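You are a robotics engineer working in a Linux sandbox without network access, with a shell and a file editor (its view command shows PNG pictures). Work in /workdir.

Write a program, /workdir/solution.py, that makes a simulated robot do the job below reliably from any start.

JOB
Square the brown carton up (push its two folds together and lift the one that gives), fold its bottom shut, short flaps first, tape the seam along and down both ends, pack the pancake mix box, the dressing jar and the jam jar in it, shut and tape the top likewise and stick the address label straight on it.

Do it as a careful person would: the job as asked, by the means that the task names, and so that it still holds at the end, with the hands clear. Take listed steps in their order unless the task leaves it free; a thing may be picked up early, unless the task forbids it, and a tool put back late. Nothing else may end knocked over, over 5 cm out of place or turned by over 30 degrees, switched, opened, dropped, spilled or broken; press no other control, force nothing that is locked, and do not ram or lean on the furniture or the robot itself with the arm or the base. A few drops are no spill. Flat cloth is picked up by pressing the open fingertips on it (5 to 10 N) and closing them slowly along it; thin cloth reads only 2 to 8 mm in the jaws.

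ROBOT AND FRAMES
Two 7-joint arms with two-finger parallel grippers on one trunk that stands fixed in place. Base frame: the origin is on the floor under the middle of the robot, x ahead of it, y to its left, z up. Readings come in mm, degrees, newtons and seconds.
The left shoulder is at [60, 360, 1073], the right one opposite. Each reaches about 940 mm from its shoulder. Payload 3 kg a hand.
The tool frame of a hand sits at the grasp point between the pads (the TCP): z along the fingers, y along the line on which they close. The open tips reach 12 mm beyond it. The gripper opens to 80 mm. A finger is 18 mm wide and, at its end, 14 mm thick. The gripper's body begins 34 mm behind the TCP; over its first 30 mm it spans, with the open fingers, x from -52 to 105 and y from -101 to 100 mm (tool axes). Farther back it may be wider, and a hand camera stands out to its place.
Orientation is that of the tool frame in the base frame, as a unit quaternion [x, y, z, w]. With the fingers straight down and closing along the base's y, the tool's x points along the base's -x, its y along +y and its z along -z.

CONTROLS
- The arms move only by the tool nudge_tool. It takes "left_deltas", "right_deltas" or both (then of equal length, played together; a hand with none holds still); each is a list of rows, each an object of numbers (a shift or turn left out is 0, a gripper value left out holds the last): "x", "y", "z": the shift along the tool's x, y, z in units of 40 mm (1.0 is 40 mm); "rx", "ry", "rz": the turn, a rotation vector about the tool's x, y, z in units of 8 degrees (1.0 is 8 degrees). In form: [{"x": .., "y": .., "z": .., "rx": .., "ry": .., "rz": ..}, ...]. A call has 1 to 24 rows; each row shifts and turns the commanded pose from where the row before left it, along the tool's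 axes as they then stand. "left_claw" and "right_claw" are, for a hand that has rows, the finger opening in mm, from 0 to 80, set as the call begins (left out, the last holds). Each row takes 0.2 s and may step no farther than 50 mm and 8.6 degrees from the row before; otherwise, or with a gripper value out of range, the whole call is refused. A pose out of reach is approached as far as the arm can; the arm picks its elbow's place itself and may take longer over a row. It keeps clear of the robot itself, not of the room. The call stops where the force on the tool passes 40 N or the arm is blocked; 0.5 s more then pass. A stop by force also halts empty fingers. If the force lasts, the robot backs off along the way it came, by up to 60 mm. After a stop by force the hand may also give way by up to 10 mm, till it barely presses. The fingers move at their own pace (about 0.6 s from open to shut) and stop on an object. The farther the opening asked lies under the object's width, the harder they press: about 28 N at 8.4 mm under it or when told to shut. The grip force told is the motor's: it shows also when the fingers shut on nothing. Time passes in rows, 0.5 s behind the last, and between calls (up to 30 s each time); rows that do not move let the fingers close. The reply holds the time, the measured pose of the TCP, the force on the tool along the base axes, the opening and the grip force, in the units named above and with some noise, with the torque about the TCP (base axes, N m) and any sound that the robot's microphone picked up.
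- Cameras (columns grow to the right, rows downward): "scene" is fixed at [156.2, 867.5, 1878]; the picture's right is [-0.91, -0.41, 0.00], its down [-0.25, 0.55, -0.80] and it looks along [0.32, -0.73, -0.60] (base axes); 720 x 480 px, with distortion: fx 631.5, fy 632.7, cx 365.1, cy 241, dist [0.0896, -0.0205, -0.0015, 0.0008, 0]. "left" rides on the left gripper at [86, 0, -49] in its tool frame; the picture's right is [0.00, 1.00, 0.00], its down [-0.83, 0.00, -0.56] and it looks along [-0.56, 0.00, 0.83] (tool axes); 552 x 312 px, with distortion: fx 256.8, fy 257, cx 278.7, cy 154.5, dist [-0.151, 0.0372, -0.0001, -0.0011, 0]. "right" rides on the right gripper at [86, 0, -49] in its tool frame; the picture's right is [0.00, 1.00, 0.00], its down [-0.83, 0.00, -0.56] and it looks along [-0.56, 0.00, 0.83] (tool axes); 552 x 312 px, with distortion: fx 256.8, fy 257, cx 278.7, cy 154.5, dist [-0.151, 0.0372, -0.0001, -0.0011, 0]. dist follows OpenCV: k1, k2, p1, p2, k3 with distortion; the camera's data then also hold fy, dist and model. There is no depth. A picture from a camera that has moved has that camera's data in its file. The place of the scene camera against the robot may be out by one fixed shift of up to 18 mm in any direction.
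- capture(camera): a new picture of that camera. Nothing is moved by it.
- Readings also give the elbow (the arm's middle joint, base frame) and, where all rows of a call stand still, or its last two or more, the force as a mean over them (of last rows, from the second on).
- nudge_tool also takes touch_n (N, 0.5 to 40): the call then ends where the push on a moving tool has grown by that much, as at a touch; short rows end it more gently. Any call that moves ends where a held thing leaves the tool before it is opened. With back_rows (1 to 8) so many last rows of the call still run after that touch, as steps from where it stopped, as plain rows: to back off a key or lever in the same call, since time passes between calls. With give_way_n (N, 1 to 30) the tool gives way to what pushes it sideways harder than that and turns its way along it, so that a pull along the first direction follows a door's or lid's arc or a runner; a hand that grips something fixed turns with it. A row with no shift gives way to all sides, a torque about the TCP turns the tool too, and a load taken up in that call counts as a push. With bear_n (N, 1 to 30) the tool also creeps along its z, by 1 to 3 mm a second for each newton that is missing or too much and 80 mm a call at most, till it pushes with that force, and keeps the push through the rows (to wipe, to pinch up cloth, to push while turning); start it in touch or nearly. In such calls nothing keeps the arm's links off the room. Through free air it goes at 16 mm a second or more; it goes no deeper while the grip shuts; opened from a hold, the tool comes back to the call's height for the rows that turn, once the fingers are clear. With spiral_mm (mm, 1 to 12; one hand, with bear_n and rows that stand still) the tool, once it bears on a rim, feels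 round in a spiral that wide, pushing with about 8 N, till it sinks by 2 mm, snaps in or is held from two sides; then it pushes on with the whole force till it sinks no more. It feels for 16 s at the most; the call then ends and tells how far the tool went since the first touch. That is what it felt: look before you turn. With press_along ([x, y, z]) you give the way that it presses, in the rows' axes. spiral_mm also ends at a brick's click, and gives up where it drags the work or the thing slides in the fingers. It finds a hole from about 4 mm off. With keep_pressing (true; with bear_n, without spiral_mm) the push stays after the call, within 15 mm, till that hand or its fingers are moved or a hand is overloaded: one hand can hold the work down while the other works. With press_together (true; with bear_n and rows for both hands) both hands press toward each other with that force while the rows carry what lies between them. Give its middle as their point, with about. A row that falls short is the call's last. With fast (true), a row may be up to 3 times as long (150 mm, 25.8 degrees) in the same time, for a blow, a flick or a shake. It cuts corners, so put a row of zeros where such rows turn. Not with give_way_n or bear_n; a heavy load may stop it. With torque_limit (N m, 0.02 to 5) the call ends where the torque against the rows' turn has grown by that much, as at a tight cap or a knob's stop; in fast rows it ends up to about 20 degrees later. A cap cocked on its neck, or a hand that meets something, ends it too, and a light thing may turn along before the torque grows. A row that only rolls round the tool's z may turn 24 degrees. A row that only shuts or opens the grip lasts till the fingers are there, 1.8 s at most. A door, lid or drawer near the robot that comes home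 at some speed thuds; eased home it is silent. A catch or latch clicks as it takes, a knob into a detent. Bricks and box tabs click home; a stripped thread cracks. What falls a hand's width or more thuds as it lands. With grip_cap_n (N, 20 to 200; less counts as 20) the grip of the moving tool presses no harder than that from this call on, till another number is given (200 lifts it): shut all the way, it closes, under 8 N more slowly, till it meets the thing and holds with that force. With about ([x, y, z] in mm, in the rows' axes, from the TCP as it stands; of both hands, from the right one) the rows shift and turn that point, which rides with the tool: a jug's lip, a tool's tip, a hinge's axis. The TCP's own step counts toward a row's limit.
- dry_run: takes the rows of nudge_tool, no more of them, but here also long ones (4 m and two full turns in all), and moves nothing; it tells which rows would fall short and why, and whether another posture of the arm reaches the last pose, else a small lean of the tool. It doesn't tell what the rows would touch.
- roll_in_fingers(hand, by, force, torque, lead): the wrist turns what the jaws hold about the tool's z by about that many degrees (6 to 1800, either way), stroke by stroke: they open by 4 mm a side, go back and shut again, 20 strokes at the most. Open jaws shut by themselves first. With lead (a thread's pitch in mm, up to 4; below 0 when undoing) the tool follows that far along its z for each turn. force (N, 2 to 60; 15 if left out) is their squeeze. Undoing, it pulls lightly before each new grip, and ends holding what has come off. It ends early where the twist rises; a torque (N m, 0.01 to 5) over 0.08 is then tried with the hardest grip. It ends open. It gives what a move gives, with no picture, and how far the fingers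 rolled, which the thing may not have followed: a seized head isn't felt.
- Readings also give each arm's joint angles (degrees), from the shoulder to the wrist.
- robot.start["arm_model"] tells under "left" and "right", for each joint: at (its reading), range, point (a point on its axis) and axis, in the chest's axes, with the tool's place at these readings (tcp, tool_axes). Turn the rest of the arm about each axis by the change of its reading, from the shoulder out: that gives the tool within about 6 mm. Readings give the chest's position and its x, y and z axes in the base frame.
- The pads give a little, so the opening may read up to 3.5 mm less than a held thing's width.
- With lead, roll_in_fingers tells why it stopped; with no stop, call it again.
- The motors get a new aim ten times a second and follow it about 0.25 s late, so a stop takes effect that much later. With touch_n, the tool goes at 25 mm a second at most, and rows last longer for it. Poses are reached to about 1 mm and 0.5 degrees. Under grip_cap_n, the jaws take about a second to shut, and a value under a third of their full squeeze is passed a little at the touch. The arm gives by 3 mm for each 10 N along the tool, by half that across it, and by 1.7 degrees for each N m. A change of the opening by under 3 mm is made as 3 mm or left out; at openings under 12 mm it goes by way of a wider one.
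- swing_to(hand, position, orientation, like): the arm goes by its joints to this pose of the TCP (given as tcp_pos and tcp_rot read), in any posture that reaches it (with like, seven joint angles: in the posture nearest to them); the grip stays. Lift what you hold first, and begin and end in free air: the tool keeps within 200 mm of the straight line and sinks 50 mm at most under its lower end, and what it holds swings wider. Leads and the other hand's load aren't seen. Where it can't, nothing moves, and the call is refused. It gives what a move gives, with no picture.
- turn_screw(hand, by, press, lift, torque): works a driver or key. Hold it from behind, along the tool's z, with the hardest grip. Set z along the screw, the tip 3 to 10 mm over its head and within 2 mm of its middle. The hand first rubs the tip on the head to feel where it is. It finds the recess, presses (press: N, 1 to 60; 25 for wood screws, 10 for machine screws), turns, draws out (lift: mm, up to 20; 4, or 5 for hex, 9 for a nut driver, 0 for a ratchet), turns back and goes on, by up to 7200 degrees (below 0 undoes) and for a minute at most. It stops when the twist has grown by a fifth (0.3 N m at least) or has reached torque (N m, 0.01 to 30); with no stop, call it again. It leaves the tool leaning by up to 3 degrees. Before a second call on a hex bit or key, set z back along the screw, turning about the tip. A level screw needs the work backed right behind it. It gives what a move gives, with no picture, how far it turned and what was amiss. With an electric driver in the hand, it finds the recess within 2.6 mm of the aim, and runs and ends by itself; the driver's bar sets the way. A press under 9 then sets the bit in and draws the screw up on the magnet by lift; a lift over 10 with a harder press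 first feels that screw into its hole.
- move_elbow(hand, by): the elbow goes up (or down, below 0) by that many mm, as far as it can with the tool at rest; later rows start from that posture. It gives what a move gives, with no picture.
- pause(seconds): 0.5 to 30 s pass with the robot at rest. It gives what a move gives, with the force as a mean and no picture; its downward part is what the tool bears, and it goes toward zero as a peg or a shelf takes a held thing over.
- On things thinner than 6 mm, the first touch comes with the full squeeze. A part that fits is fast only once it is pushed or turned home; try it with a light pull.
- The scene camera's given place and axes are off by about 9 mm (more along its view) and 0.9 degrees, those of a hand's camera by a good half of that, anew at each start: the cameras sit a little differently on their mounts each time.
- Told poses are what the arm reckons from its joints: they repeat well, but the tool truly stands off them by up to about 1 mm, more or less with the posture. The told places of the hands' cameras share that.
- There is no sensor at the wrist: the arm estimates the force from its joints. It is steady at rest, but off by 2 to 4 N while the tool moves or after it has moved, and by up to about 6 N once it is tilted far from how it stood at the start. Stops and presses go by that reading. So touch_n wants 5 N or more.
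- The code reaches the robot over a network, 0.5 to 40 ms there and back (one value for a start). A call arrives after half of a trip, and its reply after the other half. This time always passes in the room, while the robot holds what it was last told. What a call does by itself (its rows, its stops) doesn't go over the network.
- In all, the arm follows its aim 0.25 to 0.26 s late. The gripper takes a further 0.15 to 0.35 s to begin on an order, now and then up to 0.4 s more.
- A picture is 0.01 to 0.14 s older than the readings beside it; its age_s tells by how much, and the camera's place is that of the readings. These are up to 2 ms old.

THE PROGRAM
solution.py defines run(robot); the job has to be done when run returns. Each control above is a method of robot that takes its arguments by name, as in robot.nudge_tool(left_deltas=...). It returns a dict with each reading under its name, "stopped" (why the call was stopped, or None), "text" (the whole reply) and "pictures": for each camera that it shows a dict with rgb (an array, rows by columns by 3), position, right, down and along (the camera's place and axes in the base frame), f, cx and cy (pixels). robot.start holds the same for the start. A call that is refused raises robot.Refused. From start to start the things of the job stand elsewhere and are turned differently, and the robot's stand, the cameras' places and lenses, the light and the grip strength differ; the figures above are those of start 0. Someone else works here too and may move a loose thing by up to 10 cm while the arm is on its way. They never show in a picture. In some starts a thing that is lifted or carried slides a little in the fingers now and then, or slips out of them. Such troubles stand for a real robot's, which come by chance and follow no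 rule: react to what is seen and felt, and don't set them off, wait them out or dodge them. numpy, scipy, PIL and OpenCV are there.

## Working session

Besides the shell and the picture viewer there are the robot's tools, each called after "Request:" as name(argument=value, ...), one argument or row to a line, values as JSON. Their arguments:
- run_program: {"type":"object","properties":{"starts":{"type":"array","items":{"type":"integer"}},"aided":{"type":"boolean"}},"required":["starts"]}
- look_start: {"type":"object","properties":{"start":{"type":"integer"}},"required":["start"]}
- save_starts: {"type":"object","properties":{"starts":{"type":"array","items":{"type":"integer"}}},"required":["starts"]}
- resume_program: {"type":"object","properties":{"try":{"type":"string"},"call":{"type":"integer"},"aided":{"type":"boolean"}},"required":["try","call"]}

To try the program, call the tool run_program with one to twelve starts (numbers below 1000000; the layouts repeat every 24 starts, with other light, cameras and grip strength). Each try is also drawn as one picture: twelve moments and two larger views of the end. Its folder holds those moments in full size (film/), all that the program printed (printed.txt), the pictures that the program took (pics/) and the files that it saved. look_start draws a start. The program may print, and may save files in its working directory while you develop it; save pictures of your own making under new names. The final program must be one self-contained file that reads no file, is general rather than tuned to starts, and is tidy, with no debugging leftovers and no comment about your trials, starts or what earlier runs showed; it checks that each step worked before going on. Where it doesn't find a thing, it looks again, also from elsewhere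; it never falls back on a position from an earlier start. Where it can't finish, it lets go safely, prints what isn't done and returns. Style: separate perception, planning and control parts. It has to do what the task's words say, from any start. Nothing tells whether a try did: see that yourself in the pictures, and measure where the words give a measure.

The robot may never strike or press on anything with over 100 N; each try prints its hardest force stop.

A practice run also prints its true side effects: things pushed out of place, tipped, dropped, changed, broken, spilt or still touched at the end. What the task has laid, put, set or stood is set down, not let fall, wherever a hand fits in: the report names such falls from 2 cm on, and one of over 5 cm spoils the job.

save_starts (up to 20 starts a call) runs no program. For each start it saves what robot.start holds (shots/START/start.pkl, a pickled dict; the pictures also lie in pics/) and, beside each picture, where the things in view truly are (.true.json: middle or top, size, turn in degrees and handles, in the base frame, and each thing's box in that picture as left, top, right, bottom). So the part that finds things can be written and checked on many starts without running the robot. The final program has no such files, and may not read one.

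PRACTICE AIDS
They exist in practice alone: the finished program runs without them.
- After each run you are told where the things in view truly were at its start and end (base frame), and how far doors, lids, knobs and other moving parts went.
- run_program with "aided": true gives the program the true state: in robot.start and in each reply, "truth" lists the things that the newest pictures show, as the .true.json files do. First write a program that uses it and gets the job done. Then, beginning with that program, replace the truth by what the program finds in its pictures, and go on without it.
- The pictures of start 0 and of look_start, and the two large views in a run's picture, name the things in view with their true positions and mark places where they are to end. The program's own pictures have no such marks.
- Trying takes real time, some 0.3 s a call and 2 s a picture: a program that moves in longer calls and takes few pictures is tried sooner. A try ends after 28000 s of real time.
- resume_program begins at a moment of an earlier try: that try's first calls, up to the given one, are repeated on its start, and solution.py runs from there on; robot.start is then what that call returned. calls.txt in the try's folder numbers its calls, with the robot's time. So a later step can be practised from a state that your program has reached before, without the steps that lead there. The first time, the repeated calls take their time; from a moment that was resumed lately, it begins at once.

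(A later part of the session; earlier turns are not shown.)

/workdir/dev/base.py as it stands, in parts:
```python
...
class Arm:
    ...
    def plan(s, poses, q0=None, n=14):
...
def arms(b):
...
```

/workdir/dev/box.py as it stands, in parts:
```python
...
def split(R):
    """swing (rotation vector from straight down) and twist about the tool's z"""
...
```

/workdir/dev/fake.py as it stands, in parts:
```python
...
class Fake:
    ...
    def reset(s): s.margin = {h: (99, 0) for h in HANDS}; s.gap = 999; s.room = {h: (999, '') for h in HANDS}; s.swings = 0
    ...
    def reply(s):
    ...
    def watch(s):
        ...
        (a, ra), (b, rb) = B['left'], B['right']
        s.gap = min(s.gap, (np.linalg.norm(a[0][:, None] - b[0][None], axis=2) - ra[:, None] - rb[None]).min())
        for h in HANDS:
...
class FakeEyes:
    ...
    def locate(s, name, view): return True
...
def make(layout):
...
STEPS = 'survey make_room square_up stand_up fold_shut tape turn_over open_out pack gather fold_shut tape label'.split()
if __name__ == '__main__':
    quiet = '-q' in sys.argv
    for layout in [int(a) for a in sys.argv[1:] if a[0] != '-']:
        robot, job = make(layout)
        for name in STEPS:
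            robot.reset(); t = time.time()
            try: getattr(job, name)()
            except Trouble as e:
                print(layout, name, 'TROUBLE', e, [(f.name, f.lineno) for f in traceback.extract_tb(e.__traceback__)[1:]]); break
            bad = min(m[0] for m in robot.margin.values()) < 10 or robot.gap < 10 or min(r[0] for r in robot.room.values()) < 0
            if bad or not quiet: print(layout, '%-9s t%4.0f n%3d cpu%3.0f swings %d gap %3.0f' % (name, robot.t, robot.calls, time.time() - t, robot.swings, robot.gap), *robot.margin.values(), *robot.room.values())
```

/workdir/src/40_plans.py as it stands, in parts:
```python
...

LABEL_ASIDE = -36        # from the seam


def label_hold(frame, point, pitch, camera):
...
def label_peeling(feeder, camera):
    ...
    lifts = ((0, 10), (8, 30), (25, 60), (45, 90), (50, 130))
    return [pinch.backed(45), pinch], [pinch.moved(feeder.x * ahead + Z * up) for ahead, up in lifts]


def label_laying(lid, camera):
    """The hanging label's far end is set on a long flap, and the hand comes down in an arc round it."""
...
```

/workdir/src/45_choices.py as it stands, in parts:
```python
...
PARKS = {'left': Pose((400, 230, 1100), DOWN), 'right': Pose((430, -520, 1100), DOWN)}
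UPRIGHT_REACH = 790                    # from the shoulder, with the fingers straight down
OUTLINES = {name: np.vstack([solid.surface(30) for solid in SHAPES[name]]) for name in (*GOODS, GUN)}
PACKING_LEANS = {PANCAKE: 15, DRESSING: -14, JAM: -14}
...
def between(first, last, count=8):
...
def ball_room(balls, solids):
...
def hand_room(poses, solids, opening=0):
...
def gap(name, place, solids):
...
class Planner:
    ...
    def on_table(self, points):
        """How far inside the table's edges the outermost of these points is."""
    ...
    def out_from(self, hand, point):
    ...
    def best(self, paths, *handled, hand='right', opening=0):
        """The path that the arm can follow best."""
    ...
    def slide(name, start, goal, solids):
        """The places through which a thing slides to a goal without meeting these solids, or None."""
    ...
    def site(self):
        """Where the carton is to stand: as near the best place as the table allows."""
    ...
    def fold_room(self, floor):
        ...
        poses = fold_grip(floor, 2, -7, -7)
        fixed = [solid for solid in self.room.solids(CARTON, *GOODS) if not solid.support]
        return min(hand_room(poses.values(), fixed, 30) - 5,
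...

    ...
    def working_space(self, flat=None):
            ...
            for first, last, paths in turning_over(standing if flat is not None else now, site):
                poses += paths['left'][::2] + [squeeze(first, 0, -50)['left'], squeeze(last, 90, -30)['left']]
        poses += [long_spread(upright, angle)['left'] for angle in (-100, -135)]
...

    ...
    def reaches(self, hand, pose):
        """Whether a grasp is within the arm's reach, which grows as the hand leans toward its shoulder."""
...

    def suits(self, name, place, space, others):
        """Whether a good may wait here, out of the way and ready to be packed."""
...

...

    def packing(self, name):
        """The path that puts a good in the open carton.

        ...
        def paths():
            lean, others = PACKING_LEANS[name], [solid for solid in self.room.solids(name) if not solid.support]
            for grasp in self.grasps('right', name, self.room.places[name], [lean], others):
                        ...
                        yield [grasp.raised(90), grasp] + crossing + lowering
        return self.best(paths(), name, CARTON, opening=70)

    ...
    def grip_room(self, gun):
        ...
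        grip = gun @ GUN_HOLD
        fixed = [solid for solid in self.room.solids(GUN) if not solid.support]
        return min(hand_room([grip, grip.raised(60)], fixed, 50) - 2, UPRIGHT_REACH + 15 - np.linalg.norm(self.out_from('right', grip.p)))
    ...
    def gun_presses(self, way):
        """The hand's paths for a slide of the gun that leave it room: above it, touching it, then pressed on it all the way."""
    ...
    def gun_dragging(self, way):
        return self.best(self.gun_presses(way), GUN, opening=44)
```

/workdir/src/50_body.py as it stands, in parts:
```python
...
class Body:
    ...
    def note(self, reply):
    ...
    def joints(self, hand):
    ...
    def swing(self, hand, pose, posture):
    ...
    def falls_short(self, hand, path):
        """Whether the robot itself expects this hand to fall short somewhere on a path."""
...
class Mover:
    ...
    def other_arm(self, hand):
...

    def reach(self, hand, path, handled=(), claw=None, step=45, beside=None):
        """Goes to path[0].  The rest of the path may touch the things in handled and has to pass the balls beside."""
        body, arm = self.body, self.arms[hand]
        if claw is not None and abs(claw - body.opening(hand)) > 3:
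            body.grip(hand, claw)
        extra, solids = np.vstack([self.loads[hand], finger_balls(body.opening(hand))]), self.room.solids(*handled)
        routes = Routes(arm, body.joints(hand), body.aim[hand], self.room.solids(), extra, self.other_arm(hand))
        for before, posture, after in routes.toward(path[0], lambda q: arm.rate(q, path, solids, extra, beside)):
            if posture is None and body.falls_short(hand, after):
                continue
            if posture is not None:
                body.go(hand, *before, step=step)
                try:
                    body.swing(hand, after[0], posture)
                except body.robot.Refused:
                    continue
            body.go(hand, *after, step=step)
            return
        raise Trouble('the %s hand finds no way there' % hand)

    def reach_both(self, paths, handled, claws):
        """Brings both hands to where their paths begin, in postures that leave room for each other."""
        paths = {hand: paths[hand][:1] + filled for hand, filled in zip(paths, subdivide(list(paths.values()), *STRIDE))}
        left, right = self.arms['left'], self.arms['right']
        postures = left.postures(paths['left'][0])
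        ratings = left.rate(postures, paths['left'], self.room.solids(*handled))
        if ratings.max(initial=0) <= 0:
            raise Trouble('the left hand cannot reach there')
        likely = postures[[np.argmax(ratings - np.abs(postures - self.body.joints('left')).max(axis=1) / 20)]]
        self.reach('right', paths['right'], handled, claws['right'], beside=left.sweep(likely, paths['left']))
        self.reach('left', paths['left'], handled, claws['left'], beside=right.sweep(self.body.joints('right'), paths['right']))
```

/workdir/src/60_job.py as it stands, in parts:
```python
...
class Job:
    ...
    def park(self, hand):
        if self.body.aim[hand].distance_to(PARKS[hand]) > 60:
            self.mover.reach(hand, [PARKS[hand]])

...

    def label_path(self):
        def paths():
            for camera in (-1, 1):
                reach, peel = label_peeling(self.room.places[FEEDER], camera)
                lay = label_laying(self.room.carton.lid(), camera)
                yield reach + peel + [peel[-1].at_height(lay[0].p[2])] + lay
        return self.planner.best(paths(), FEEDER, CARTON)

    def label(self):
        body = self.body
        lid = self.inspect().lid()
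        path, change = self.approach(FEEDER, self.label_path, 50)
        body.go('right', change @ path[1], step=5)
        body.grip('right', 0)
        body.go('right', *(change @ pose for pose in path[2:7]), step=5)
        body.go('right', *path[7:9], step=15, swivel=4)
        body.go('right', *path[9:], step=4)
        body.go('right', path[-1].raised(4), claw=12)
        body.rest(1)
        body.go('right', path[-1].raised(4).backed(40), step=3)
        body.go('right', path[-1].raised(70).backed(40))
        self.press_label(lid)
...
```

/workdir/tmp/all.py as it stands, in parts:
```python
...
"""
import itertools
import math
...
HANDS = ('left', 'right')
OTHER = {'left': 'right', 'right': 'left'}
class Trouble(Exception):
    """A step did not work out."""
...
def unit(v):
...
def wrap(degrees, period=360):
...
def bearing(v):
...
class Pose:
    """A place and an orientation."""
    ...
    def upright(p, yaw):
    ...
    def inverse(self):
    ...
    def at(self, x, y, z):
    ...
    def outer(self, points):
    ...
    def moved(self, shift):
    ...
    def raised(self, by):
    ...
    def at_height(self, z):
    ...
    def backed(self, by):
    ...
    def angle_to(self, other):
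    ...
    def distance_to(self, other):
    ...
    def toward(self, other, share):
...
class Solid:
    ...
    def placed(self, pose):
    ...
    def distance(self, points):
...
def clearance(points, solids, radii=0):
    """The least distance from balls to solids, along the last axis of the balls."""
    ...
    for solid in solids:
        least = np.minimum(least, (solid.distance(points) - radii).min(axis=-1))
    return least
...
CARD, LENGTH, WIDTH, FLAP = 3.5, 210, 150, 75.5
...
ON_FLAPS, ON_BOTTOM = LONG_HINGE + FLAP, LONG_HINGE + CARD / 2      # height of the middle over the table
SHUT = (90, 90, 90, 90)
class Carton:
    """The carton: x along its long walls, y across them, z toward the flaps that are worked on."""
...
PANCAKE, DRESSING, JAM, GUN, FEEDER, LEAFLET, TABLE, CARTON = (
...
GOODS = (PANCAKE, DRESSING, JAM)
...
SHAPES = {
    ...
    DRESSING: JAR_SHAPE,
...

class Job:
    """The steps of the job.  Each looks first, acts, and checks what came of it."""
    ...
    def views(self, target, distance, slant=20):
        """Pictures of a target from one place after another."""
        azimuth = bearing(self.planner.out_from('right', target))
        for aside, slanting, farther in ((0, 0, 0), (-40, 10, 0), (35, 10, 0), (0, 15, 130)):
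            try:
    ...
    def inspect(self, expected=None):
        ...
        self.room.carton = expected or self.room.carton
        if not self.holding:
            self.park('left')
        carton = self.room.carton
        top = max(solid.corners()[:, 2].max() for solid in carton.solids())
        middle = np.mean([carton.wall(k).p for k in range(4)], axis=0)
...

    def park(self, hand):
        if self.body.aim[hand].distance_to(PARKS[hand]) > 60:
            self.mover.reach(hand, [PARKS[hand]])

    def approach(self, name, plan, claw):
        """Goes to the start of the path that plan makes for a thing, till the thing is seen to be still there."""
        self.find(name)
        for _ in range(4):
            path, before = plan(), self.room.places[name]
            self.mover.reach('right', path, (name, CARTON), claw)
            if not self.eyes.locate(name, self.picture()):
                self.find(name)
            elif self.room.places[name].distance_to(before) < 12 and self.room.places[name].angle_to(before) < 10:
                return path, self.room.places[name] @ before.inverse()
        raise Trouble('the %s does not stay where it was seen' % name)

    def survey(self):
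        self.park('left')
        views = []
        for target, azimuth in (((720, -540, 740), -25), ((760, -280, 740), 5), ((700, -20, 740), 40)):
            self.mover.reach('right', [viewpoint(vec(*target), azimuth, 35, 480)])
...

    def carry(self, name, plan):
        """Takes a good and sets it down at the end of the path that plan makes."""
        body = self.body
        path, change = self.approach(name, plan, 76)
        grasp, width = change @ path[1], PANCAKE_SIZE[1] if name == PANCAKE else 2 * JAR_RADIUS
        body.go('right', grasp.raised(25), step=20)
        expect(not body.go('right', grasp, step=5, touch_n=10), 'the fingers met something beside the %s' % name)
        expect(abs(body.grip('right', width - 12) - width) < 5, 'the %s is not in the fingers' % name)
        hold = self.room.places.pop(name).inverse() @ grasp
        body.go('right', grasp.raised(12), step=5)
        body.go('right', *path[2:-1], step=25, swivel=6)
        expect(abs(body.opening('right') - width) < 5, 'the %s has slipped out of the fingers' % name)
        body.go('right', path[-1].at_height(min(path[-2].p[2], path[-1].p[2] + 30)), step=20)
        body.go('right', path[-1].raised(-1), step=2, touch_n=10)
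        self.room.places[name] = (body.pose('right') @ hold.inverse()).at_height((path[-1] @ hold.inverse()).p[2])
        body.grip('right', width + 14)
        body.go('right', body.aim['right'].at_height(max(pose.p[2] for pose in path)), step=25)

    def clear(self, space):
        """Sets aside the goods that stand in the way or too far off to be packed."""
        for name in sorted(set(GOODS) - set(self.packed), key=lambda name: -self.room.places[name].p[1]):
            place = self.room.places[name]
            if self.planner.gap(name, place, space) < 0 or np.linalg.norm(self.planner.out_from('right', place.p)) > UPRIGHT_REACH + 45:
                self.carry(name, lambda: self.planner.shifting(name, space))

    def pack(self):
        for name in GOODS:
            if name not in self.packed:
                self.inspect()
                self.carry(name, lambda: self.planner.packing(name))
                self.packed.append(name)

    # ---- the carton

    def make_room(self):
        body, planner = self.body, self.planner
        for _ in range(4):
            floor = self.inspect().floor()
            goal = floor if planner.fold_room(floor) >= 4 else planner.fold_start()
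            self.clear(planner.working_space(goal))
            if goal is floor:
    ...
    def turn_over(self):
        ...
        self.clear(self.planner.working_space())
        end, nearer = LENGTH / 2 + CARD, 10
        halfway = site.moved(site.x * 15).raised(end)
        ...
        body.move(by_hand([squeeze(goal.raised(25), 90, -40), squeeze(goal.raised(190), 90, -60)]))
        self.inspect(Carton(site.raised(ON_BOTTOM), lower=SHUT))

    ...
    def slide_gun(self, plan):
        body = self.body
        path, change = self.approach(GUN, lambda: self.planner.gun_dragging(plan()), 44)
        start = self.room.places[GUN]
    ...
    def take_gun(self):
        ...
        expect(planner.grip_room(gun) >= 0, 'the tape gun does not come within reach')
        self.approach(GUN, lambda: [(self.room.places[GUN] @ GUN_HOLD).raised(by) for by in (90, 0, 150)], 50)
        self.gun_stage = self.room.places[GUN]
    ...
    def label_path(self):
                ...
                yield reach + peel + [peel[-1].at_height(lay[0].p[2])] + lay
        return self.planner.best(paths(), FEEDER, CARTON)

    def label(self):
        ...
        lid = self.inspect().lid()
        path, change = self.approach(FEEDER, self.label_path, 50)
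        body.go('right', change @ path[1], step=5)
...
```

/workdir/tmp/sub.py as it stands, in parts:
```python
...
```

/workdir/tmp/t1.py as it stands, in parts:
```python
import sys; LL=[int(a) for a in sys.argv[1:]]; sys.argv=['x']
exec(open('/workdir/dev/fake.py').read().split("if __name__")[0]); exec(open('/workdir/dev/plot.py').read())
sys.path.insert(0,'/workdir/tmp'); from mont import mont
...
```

View /workdir/tmp/m.png

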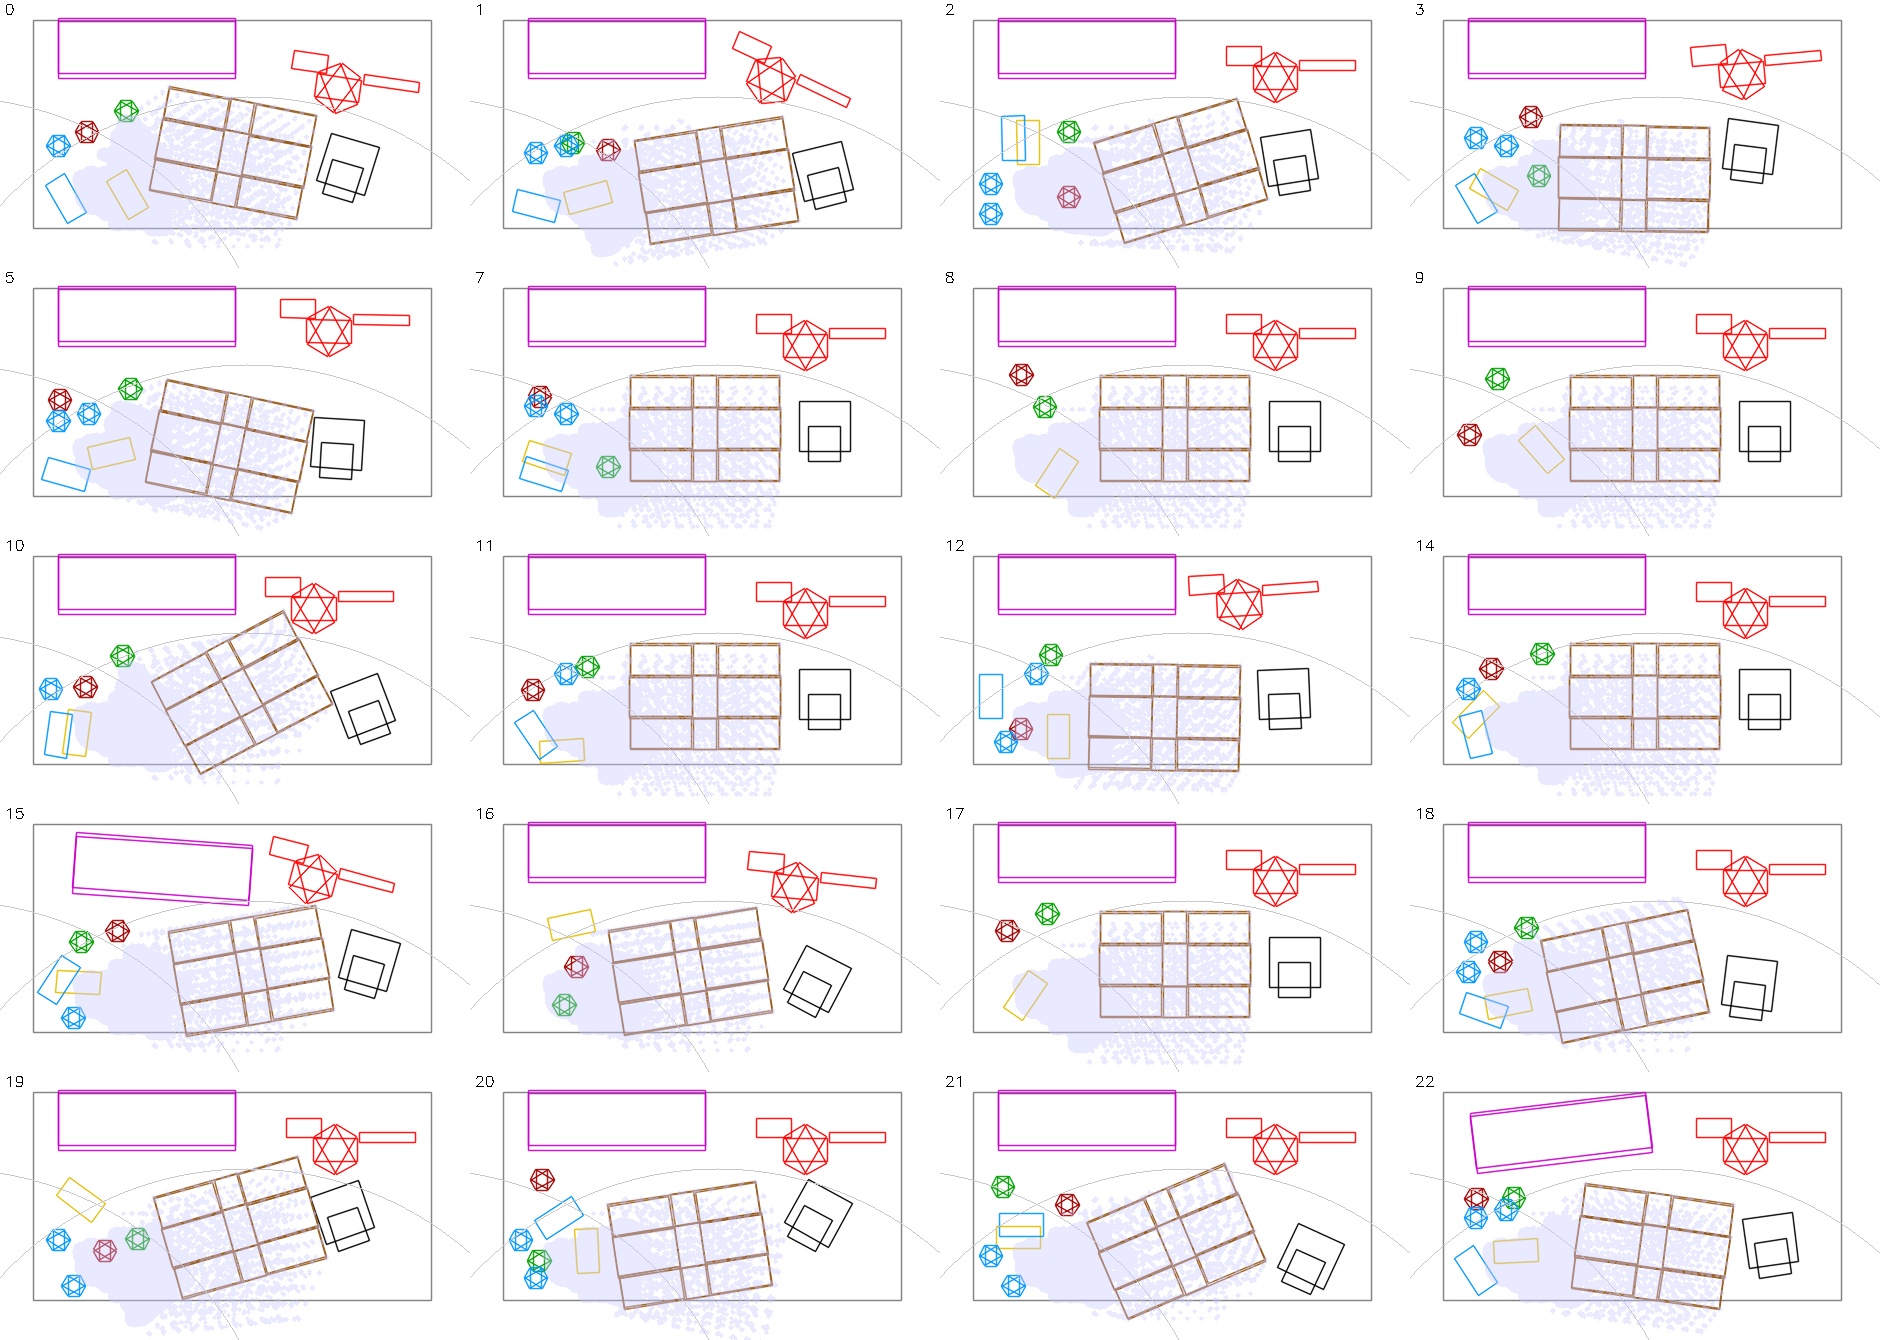

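```bash
cd /workdir && python3 - <<'E'
exec(open('/workdir/tmp/sub.py').read())
f='/workdir/src/45_choices.py'
s=open(f).read()
a=s.index('    def suits('); b=s.index('    def packing(')
s=s[:a]+'''    def obstacles(self, *but):
        return [solid for solid in self.room.solids(*but) if not solid.support]

    def in_way(self, name, place, space, margin=6):
        return ball_room(space, [solid.placed(place) for solid in SHAPES[name]]) < margin

    def packable(self, name, place, farther=0):
        """Whether the right hand can take a good at this place, with the carton standing open."""
        opened = Carton(self.site().raised(ON_BOTTOM), (-68, 0, -68, 0), SHUT)
        carton = self.room.carton if self.room.carton.lower == SHUT else opened
        solids = self.obstacles(CARTON, *GOODS[:GOODS.index(name) + 1]) + carton.solids()
        return any(self.grasps('right', name, place.moved(farther * unit(self.out_from('right', place.p))), [PACKING_LEANS[name]], solids))

    def spare_places(self, name):
        """Free places on the table for a good, the nearest first."""
        table, now = self.room.places[TABLE], self.room.places[name]
        others = self.obstacles(name)
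        spots = np.array([table.at(x, y, 0) for x in np.arange(-TABLE_DEPTH / 2, TABLE_DEPTH / 2, 15)
                          for y in np.arange(-TABLE_WIDTH / 4, TABLE_WIDTH / 2, 15)])
        spots = spots[clearance(spots[:, None] + 8 * Z, others) > 45]
        places = [Pose.upright(spot, now.yaw + by) for spot in spots for by in ((0, -30, 30, -60, 60, 90) if name == PANCAKE else (0,))]
        places.sort(key=lambda place: place.distance_to(now) + abs(wrap(place.yaw - now.yaw)))
        return (place for place in places if self.on_table(place.outer(OUTLINES[name])) > 10 and gap(name, place, others) > 24)

    def shifting(self, name, *wishes):
        """The hand and path that take a good to the nearest place that meets the first wish that can be met.

        The path begins above the good, goes down to it and ends with the good set down."""
        now, solids = self.room.places[name], self.obstacles(name)
        grasps = [(hand, grasp) for lean in ((0, 15, -15, 28, -28) if name == PANCAKE else (0, -14, 14, -28, 28))
                  for hand in ('right', 'left') for grasp in self.grasps(hand, name, now, [lean], solids)]
        for wish in wishes if grasps else ():
            tried = []
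            for place in self.spare_places(name):
                if len(tried) > 30 or any(place.distance_to(old) + place.angle_to(old) < 25 for old in tried) or not wish(place):
                    continue
                tried.append(place)
                way = self.slide(name, now.raised(16), place.raised(16), solids)
                way = [now] + (way or [pose.raised(JAR_HEIGHT + 12) for pose in between(now, place)]) + [place]
                for hand, grasp in grasps:
                    path = [grasp.raised(90)] + riding(grasp, way)
                    if (self.reaches(hand, path[-1]) and hand_room(path[1:] + [path[-1].raised(45)], solids, 66) > 2
                            and self.arms[hand].best_rating(path, self.room.solids(name), finger_balls(70)) > 4):
                        return hand, path
        raise Trouble('the %s cannot be set aside' % name)

    def clearing(self, name, space):
        """The shift that takes a good out of the working space, if possible to where it can be packed from."""
        def aside(place):
            return not self.in_way(name, place, space, 16)

        def reachable(place):
            return min(np.linalg.norm(self.out_from(hand, place.p)) for hand in HANDS) < UPRIGHT_REACH
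        return self.shifting(name, lambda place: aside(place) and self.packable(name, place, 8),
                             lambda place: reachable(place) and aside(place))

    def fetching(self, name):
        """The shift that takes a good to where it can be packed from."""
        now = self.room.places[name]
        return self.shifting(name, lambda place: place.distance_to(now) > 20 and self.packable(name, place, 15))

    def freeing(self, name, blocked, space):
        """The shift that takes a good away from another one, which the hands do not get at."""
        near = [solid.placed(self.room.places[blocked]) for solid in SHAPES[blocked]]
        least = gap(name, self.room.places[name], near) + 45
        return self.shifting(name, lambda place: gap(name, place, near) > least and not self.in_way(name, place, space))

'''+s[b:]
s=s.replace("[solid for solid in self.room.solids(CARTON, *GOODS) if not solid.support]","self.obstacles(CARTON, *GOODS)")
s=s.replace("[solid for solid in self.room.solids(name) if not solid.support]","self.obstacles(name)")
s=s.replace("[solid for solid in self.room.solids(GUN) if not solid.support]","self.obstacles(GUN)")
s=s.replace("        return self.best(paths(), name, CARTON, opening=70)","        return 'right', self.best(paths(), name, CARTON, opening=70)")
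s=s.replace("        return self.best(self.gun_presses(way), GUN, opening=44)","        return 'right', self.best(self.gun_presses(way), GUN, opening=44)")
s=s.replace("squeeze(first, 0, -50)['left'], squeeze(last, 90, -30)['left']","squeeze(first, 0, -25)['left'], squeeze(last, 90, -20)['left']")
open(f,'w').write(s)
f='/workdir/src/60_job.py'
s=open(f).read()
a=s.index('    def approach('); b=s.index('    def survey')
s=s[:a]+'''    def approach(self, name, plan, claw):
        """Takes a hand to the start of the path that plan makes for a thing, till the thing is seen to be still there.

        Returns the hand, its path, and how the thing lies off from where the path was made for."""
        self.find(name)
        for _ in range(4):
            (hand, path), before = plan(), self.room.places[name]
            self.park(OTHER[hand])
            self.mover.reach(hand, path, (name, CARTON), claw)
            if not self.eyes.locate(name, self.picture(hand)):
                self.find(name)
            elif self.room.places[name].distance_to(before) < 12 and self.room.places[name].angle_to(before) < 10:
                return hand, path, self.room.places[name] @ before.inverse()
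        raise Trouble('the %s does not stay where it was seen' % name)

'''+s[b:]
a=s.index('    def carry('); b=s.index('    # ---- the carton\n')
s=s[:a]+'''    def carry(self, name, plan):
        """Takes a good and sets it down at the end of the path that plan makes."""
        body = self.body
        hand, path, change = self.approach(name, plan, 76)
        grasp, width = change @ path[1], PANCAKE_SIZE[1] if name == PANCAKE else 2 * JAR_RADIUS
        body.go(hand, grasp.raised(25), step=20)
        expect(not body.go(hand, grasp, step=5, touch_n=10), 'the fingers met something beside the %s' % name)
        expect(abs(body.grip(hand, width - 12) - width) < 5, 'the %s is not in the fingers' % name)
        hold = self.room.places.pop(name).inverse() @ grasp
        body.go(hand, grasp.raised(12), step=5)
        body.go(hand, *path[2:-1], step=25, swivel=6)
        expect(abs(body.opening(hand) - width) < 5, 'the %s has slipped out of the fingers' % name)
        body.go(hand, path[-1].at_height(min(path[-2].p[2], path[-1].p[2] + 30)), step=20)
        body.go(hand, path[-1].raised(-1), step=2, touch_n=10)
        self.room.places[name] = (body.pose(hand) @ hold.inverse()).at_height((path[-1] @ hold.inverse()).p[2])
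        body.grip(hand, width + 14)
        body.go(hand, body.aim[hand].at_height(max(pose.p[2] for pose in path)), step=25)

    def shift(self, wanted, plan, space):
        """Shifts one of the wanted goods as plan says, or else one that is in the hands' way."""
        planner, places = self.planner, self.room.places
        others = sorted(set(GOODS) - set(self.packed) - {wanted[0]}, key=lambda name: places[name].distance_to(places[wanted[0]]))
        choices = [(name, functools.partial(plan, name)) for name in wanted]
        choices += [(name, functools.partial(planner.freeing, name, wanted[0], space)) for name in others]
        for name, choice in choices:
            if possible(choice):
                return self.carry(name, choice)
        raise Trouble('the %s cannot be shifted' % wanted[0])

    def clear(self, space):
        """Sets aside the goods that stand in the working space."""
        planner, places = self.planner, self.room.places
        for _ in range(8):
            wanted = [name for name in GOODS if name not in self.packed and planner.in_way(name, places[name], space)]
            if not wanted:
                return
            self.shift(sorted(wanted, key=lambda name: -places[name].p[1]), lambda name: planner.clearing(name, space), space)
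        raise Trouble('the goods do not get out of the way')

    def pack(self):
        planner = self.planner
        for name in GOODS:
            if name not in self.packed:
                self.inspect()
                for _ in range(4):
                    if not possible(lambda: planner.packing(name)):
                        self.shift([name], planner.fetching, NO_LOAD)
                self.carry(name, lambda: planner.packing(name))
                self.packed.append(name)

'''+s[b:]
s=s.replace('''class Job:''','''def possible(plan):
    try:
        plan()
    except Trouble:
        return False
    return True


class Job:''')
s=s.replace('''    def park(self, hand):
        if self.body.aim[hand].distance_to(PARKS[hand]) > 60:''','''    def park(self, hand):
        if self.body.aim[hand].distance_to(PARKS[hand]) > 60 and not (hand == 'left' and self.holding):''')
s=s.replace('''        if not self.holding:
            self.park('left')
''','')
s=s.replace('''        azimuth = bearing(self.planner.out_from('right', target))
''','''        self.park('left')
        azimuth = bearing(self.planner.out_from('right', target))
''')
s=s.replace("path, change = self.approach(GUN, lambda: self.planner","_, path, change = self.approach(GUN, lambda: self.planner")
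s=s.replace("self.approach(GUN, lambda: [(self.room.places[GUN] @ GUN_HOLD).raised(by) for by in (90, 0, 150)], 50)","self.approach(GUN, lambda: ('right', [(self.room.places[GUN] @ GUN_HOLD).raised(by) for by in (90, 0, 110)]), 50)")
s=s.replace("        return self.planner.best(paths(), FEEDER, CARTON)","        return 'right', self.planner.best(paths(), FEEDER, CARTON)")
s=s.replace("        path, change = self.approach(FEEDER","        _, path, change = self.approach(FEEDER")
a=s.index("        end, nearer = LENGTH / 2 + CARD, 10"); b=s.index("        self.inspect(Carton(site.raised(ON_BOTTOM), lower=SHUT))")
s=s[:a]+'''        turns, apart = turning_over(carton, site), squeeze(carton.pose, 0, -25)
        self.mover.reach_both({hand: [apart[hand].raised(110), apart[hand]] + turns[0][2][hand] + turns[1][2][hand] for hand in HANDS},
                              (CARTON,), {'left': 0, 'right': 60})
        body.move(by_hand([apart]), step=25)
        for first, last, paths in turns:
            body.move(by_hand([squeeze(first, 0, -15), squeeze(first, 0, -4)]), step=10, swivel=6)
            body.move(by_hand([squeeze(first, 0, 4)]), step=2)
            expect((body.force('left') - body.force('right')) @ first.y > 6, 'the fingers have missed the walls')
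            body.move(paths, step=7, swivel=3)
            body.move(by_hand([squeeze(last, 90, -15)]), step=3)
            if first is carton.pose:
                body.move(by_hand([squeeze(last, turned, -15) for turned in span(90, 0, 15)]), step=10, swivel=6)
        body.move(by_hand([squeeze(last.raised(25), 90, -25), squeeze(last.raised(190), 90, -60)]))
'''+s[b:]
open(f,'w').write(s)
sub('/workdir/src/10_geometry.py','import itertools','import functools\nimport itertools')
sub('/workdir/src/10_geometry.py',"(solid.distance(points) - radii).min(axis=-1))","(solid.distance(points) - radii).min(axis=-1, initial=999))")
f='/workdir/dev/fake.py'
sub(f,"        s.gap = min(s.gap, (np.linalg.norm(a[0][:, None] - b[0][None], axis=2) - ra[:, None] - rb[None]).min())","""        D = np.linalg.norm(a[0][:, None] - b[0][None], axis=2) - ra[:, None] - rb[None]
        if D.min() < s.gap: s.gap = D.min(); s.where = [f.lineno for f in traceback.extract_stack() if f.filename.endswith('all.py')][:2], [int(i) for i in np.unravel_index(D.argmin(), D.shape)]""")
sub(f,"robot.gap < 10 or min(r[0] for r in robot.room.values()) < 0","robot.gap < -2 or min(r[0] for r in robot.room.values()) < -1")
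sub(f,"*robot.room.values())","*robot.room.values(), robot.where if robot.gap < 5 else '')")
sub(f,"robot.reset(); t = time.time()","robot.reset(); t = time.time(); robot.moves = getattr(robot, 'moves', [])")
sub(f,"if __name__ ==","""_carry = Job.carry
def carry(job, name, plan):
    _carry(job, name, plan); job.body.robot.moves.append(name[0] + ('' if job.room.places[name].p[2] < 742 else '*'))
Job.carry = carry
if __name__ ==""")
open(f,'a').write("        print(layout, 'end', round(robot.t), robot.calls, *robot.moves)\n")
E
cat > tmp/fk.sh <<'E'
#!/bin/bash
cd /workdir; export OMP_NUM_THREADS=1
L=(${@:-0 1 2 3 5 7 8 9 10 11 12 14 15 16 17 18 19 20 21 22 23}); n=${#L[@]}; h=$((n/2))
python3 dev/fake.py -q ${L[@]:0:$h} > tmp/f1.txt 2>&1 & python3 dev/fake.py -q ${L[@]:$h} > tmp/f2.txt 2>&1; wait
cat tmp/f1.txt tmp/f2.txt | cut -c1-220
E
chmod +x tmp/fk.sh; time tmp/fk.sh | grep -v "^   q"
```

```text
0 label TROUBLE the right hand cannot reach there [('label', 1575), ('approach', 1279), ('label_path', 1570), ('best', 853)]
0 end 978 435 d p p* d* j*
1 label     t 992 n465 cpu  2 swings 1 gap 279 (28, 4) (5, 6) (417, 'table') (28, 'table') 
1 end 992 465 p j p* d* j*
2 tape      t 451 n204 cpu  8 swings 0 gap -15 (27, 4) (11, 4) (110, 'panca') (11, 'label') ([1533, 1501], [6, 2])
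2 pack TROUBLE the pancake mix box cannot be shifted [('pack', 1344), ('shift', 1325)]
2 end 573 258 d j d
3 tape      t 955 n429 cpu  9 swings 0 gap -14 (15, 2) (15, 4) (67, 'jam j') (-8, 'tape ') ([1533, 1501], [6, 1])
3 label     t1043 n479 cpu  5 swings 2 gap 126 (30, 4) (5, 5) (417, 'table') (23, 'table') 
3 end 1043 479 p d p* d* j*
5 tape      t1013 n453 cpu 11 swings 0 gap  18 (18, 2) (9, 4) (66, 'jam j') (6, 'label') 
5 label     t1100 n502 cpu  4 swings 2 gap 236 (23, 3) (8, 5) (417, 'table') (31, 'label') 
5 end 1100 502 p d p* d* j j*
7 end 1080 495 p d p* d* j j*
8 pack      t 641 n293 cpu  5 swings 0 gap  58 (20, 3) (7, 4) (24, 'jam j') (12, 'dress') 
8 end 1058 477 p p* d* j j*
9 end 1128 513 j p p* d d* j j*
10 square_up t 129 n 71 cpu  1 swings 1 gap  93 (8, 7) (43, 7) (-1, 'table') (21, 'label') 
10 tape      t 436 n199 cpu 14 swings 0 gap  18 (28, 4) (11, 4) (101, 'jam j') (-4, 'tape ') 
10 tape      t 937 n422 cpu  4 swings 0 gap  18 (14, 2) (15, 4) (66, 'jam j') (-7, 'tape ') 
10 label     t1025 n471 cpu  3 swings 1 gap 169 (31, 4) (5, 5) (417, 'table') (25, 'table') 
10 end 1025 471 p d p* d* j*
11 end 1048 467 p* d d* j*
12 pack TROUBLE the dressing jar cannot be shifted [('pack', 1344), ('shift', 1325)]
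12 end 608 277 j p p* j
14 pack TROUBLE the dressing jar cannot be shifted [('pack', 1344), ('shift', 1325)]
14 end 638 291 p p* j j j
15 square_up t 105 n 55 cpu  1 swings 1 gap  97 (7, 7) (41, 7) (-1, 'table') (23, 'label') 
15 tape      t 440 n191 cpu  7 swings 0 gap  18 (27, 4) (3, 4) (111, 'jam j') (12, 'label') 
15 turn_over t 500 n216 cpu  4 swings 1 gap 175 (20, 4) (3, 4) (11, 'table') (23, 'table') 
15 pack TROUBLE the jam jar cannot be shifted [('pack', 1344), ('shift', 1325)]
15 end 595 266 p p* d*
16 make_room t 109 n 80 cpu  7 swings 1 gap  67 (6, 7) (15, 4) (10, 'panca') (30, 'dress') 
16 square_up t 169 n102 cpu  2 swings 0 gap  87 (3, 7) (46, 7) (-1, 'table') (18, 'label') 
  no way left [ 400.  230. 1100.] -> [ 567. -120.  956.] other gap 6.190267794431634
16 fold_shut TROUBLE the left hand finds no way there [('fold_shut', 1428), ('reach', 87), ('reach', 1191)]
16 end 854 425 d j j p p j p p* d* j j*
17 pack      t 705 n327 cpu 19 swings 0 gap -12 (17, 2) (13, 4) (24, 'dress') (12, 'dress') ([1345, 1308], [6, 1])
17 end 1123 511 p p* j j d d* j*
  no way right [ 665. -265.  964.] -> [ 747. -452.  869.] other gap 583.9761710351667
18 square_up TROUBLE the right hand finds no way there [('square_up', 1372), ('reach', 87), ('reach', 1191)]
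18 end 87 64 j p d
19 tape TROUBLE there is no room to take the tape gun [('tape', 1533), ('take_gun', 1501), ('slide_gun', 1488), ('approach', 1279), ('<lambda>', 1488), ('gun_fetching', 1054)]
19 end 798 361 j d p* d* j*
20 pack      t 659 n299 cpu  7 swings 0 gap  31 (20, 3) (6, 4) (28, 'jam j') (5, 'jam j') 
20 tape TROUBLE the tape gun is not to be seen [('tape', 1533), ('take_gun', 1501), ('slide_gun', 1493), ('find', 1256)]
20 end 830 371 p p* d* j j*
21 square_up t 129 n 74 cpu  3 swings 2 gap  59 (4, 2) (30, 2) (-1, 'table') (18, 'label') 
21 tape      t 435 n205 cpu  4 swings 0 gap -23 (27, 4) (11, 4) (109, 'panca') (-6, 'tape ') ([1533, 1501], [26, 4])
21 pack TROUBLE the jam jar cannot be shifted [('pack', 1344), ('shift', 1325)]
21 end 620 296 p j p* d d*
22 tape      t 410 n185 cpu  6 swings 0 gap -16 (27, 4) (11, 4) (116, 'dress') (12, 'tape ') ([1533, 1501], [6, 2])
22 tape      t 938 n424 cpu  3 swings 0 gap  -8 (19, 2) (16, 4) (66, 'jam j') (12, 'tape ') ([1533, 1501], [26, 3])
22 end 1023 472 p p* d* j j*
23 pack TROUBLE the dressing jar cannot be shifted [('pack', 1344), ('shift', 1325)]
23 end 649 305 p d p* j j j
real	6m32.787s
user	12m31.771s
sys	0m0.648s
```

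```bash
cd /workdir && python3 - <<'E'
exec(open('/workdir/tmp/sub.py').read())
f='/workdir/dev/fake.py'
sub(f,"if __name__ ==","""def save(job, layout, k):
    r = job.body.robot; pk = lambda P: (P.p, P.R); c = job.room.carton
    pickle.dump((r.q, r.w, {h: pk(r.cmd[h]) for h in HANDS}, {n: pk(P) for n, P in job.room.places.items()}, c and (pk(c.pose), c.upper, c.lower, c.skew), job.packed, job.holding), open(f'/workdir/tmp/st/{layout}_{k}.pkl', 'wb'))
def load(layout, k):
    r, job = make(layout); r.q, r.w, cmd, places, c, job.packed, job.holding = pickle.load(open(f'/workdir/tmp/st/{layout}_{k}.pkl', 'rb'))
    r.cmd = {h: Pose(*cmd[h]) for h in HANDS}; job.body.aim = dict(r.cmd); job.body.note(r.reply()); r.moves = []
    job.room.places.update({n: Pose(*P) for n, P in places.items()}); job.room.carton = c and Carton(Pose(*c[0]), *c[1:]); return r, job
if __name__ ==""")
sub(f,"""    for layout in [int(a) for a in sys.argv[1:] if a[0] != '-']:
        robot, job = make(layout)
        for name in STEPS:
""","""    for arg in [a for a in sys.argv[1:] if a[0] != '-']:
        layout, first, last = ([int(a) for a in arg.split(':')] + [0, 99])[:3] if ':' not in arg else ([int(a) for a in arg.split(':')] * 1 + [int(arg.split(':')[1])])[:3]
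        robot, job = load(layout, first) if first else make(layout)
        for k, name in list(enumerate(STEPS))[first:last + 1]:
            save(job, layout, k); layout_ = layout
""")
sub(f,"print(layout, name, 'TROUBLE', e,","print('%d:%d' % (layout, k), name, 'TROUBLE', e,")
sub(f,"print(layout, '%-9s t","print('%d:%d' % (layout, k), '%-9s t")
f='/workdir/src/50_body.py'
s=open(f).read()
a=s.index('    def reach(self'); b=s.index('    def reach_both')
s=s[:a]+'''    def reach(self, hand, path, handled=(), claw=None, step=45, beside=None):
        """Goes to path[0], if need be by way of the parking place.

        The rest of the path may touch the things in handled.  It has to pass the other arm, or the balls beside."""
        if claw is not None and abs(claw - self.body.opening(hand)) > 3:
            self.body.grip(hand, claw)
        solids, beside = self.room.solids(*handled), beside or self.other_arm(hand)

        def rate(q):
            return self.arms[hand].rate(q, path, solids, self.carried(hand), beside)
        if not self.travel(hand, path[0], rate, step):
            possible = rate(self.arms[hand].postures(path[0])).max(initial=0) > 0
            if not (possible and self.park(hand, step) and self.travel(hand, path[0], rate, step)):
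                raise Trouble('the %s hand finds no way there' % hand)

    def park(self, hand, step=45):
        """Takes a hand out of the way, with its arm in a plain posture."""
        def rate(q):
            return 40 - np.abs(q[:, [2, 4]]).max(axis=1) / 2
        return self.travel(hand, PARKS[hand], lambda q: np.maximum(rate(q), 1), step)

    def carried(self, hand):
        return np.vstack([self.loads[hand], finger_balls(self.body.opening(hand))])

    def travel(self, hand, goal, rate, step):
        """Takes the best route to a pose.  Returns whether there was one."""
        body = self.body
        routes = Routes(self.arms[hand], body.joints(hand), body.aim[hand], self.room.solids(), self.carried(hand), self.other_arm(hand))
        for before, posture, after in routes.toward(goal, rate):
            if posture is None and body.falls_short(hand, after):
                continue
            if posture is not None:
                body.go(hand, *before, step=step)
                try:
                    body.swing(hand, after[0], posture)
                except body.robot.Refused:
                    continue
            body.go(hand, *after, step=step)
            return True
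        return False

'''+s[b:]
open(f,'w').write(s)
f='/workdir/src/60_job.py'
sub(f,"            self.mover.reach(hand, [PARKS[hand]])","            expect(self.mover.park(hand), 'the %s hand finds no way back' % hand)")
s=open(f).read()
a=s.index('    def label_path'); b=s.index('        body.go(\'right\', path[-1].raised(4), claw=12)')
s=s[:a]+'''    def label_path(self):
        """The peeling path, with the camera on a side that also suits the laying."""
        feeder, lid = self.room.places[FEEDER], self.room.carton.lid()
        arm, solids = self.mover.arms['right'], self.room.solids(FEEDER, CARTON)
        camera = max((-1, 1), key=lambda camera: min(arm.best_rating(path, solids, finger_balls(0))
                                                     for path in (label_peeling(feeder, camera), label_laying(lid, camera))))
        return 'right', label_peeling(feeder, camera)

    def label(self):
        body = self.body
        lid = self.inspect().lid()
        _, peel, change = self.approach(FEEDER, self.label_path, 50)
        path = label_laying(lid, np.sign(peel[0].x @ self.room.places[FEEDER].y))
        body.go('right', change @ peel[1], step=5)
        body.grip('right', 0)
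        body.go('right', *(change @ pose for pose in peel[2:]), step=5)
        self.mover.loads['right'] = LABEL_BALLS
        self.mover.reach('right', path, (CARTON,), step=15)
        self.mover.loads['right'] = NO_LOAD
        body.go('right', *path[1:], step=4)
'''+s[b:]
open(f,'w').write(s)
f='/workdir/src/40_plans.py'
sub(f,"    return [pinch.backed(45), pinch], [pinch.moved","    return [pinch.backed(45), pinch] + [pinch.moved")
sub(f,"LABEL_ASIDE = -36        # from the seam\n","LABEL_ASIDE = -36        # from the seam\nLABEL_BALLS = np.array([(x, 0, z, radius) for x in (-20, 20) for z, radius in ((50, 22), (85, 36))], float)\n")
E
mkdir -p tmp/st; time tmp/fk.sh 0 2 12 16 18 19 21 23 | grep -v "^   q"
```

```text
  no way left [ 400.  230. 1100.] -> [ 567. -128. 1030.] other gap 2.786351084465238
0:4 fold_shut TROUBLE the left hand finds no way there [('fold_shut', 1450), ('reach', 87), ('reach', 1187)]
0 end 218 108 d p
  no way left [ 400.  230. 1100.] -> [ 567. -128. 1030.] other gap 3.64395523351169
2:4 fold_shut TROUBLE the left hand finds no way there [('fold_shut', 1450), ('reach', 87), ('reach', 1187)]
2 end 219 108 d j
  no way left [ 400.  230. 1100.] -> [ 567. -128. 1030.] other gap 2.53615294451302
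12:4 fold_shut TROUBLE the left hand finds no way there [('fold_shut', 1450), ('reach', 87), ('reach', 1187)]
12 end 221 107 j p
16:1 make_room t 109 n 80 cpu  8 swings 1 gap  67 (6, 7) (15, 4) (10, 'panca') (30, 'dress') 
16:2 square_up t 171 n104 cpu  5 swings 1 gap  87 (3, 7) (46, 7) (-1, 'table') (18, 'label') 
  no way left [ 400.  230. 1100.] -> [ 567. -128. 1030.] other gap 3.4144444715583973
16:4 fold_shut TROUBLE the left hand finds no way there [('fold_shut', 1450), ('reach', 87), ('reach', 1187)]
16 end 266 142 d j j p
  no way right [ 665. -265.  964.] -> [ 747. -452.  869.] other gap 583.9761710351667
18:2 square_up TROUBLE the right hand finds no way there [('square_up', 1394), ('reach', 87), ('reach', 1187)]
18 end 87 64 j p d
  no way left [ 400.  230. 1100.] -> [ 567. -128. 1030.] other gap 0.8982976524161614
19:4 fold_shut TROUBLE the left hand finds no way there [('fold_shut', 1450), ('reach', 87), ('reach', 1187)]
19 end 221 111 j d
21:2 square_up t 131 n 76 cpu  4 swings 3 gap  59 (4, 2) (30, 2) (-1, 'table') (18, 'label') 
  no way left [ 400.  230. 1100.] -> [ 567. -128. 1030.] other gap 2.920309423913281
21:4 fold_shut TROUBLE the left hand finds no way there [('fold_shut', 1450), ('reach', 87), ('reach', 1187)]
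21 end 232 117 p j
  no way left [ 400.  230. 1100.] -> [ 567. -128. 1030.] other gap 1.6152321572801611
23:4 fold_shut TROUBLE the left hand finds no way there [('fold_shut', 1450), ('reach', 87), ('reach', 1187)]
23 end 216 106 p d
real	0m38.878s
user	1m6.445s
sys	0m0.263s
```

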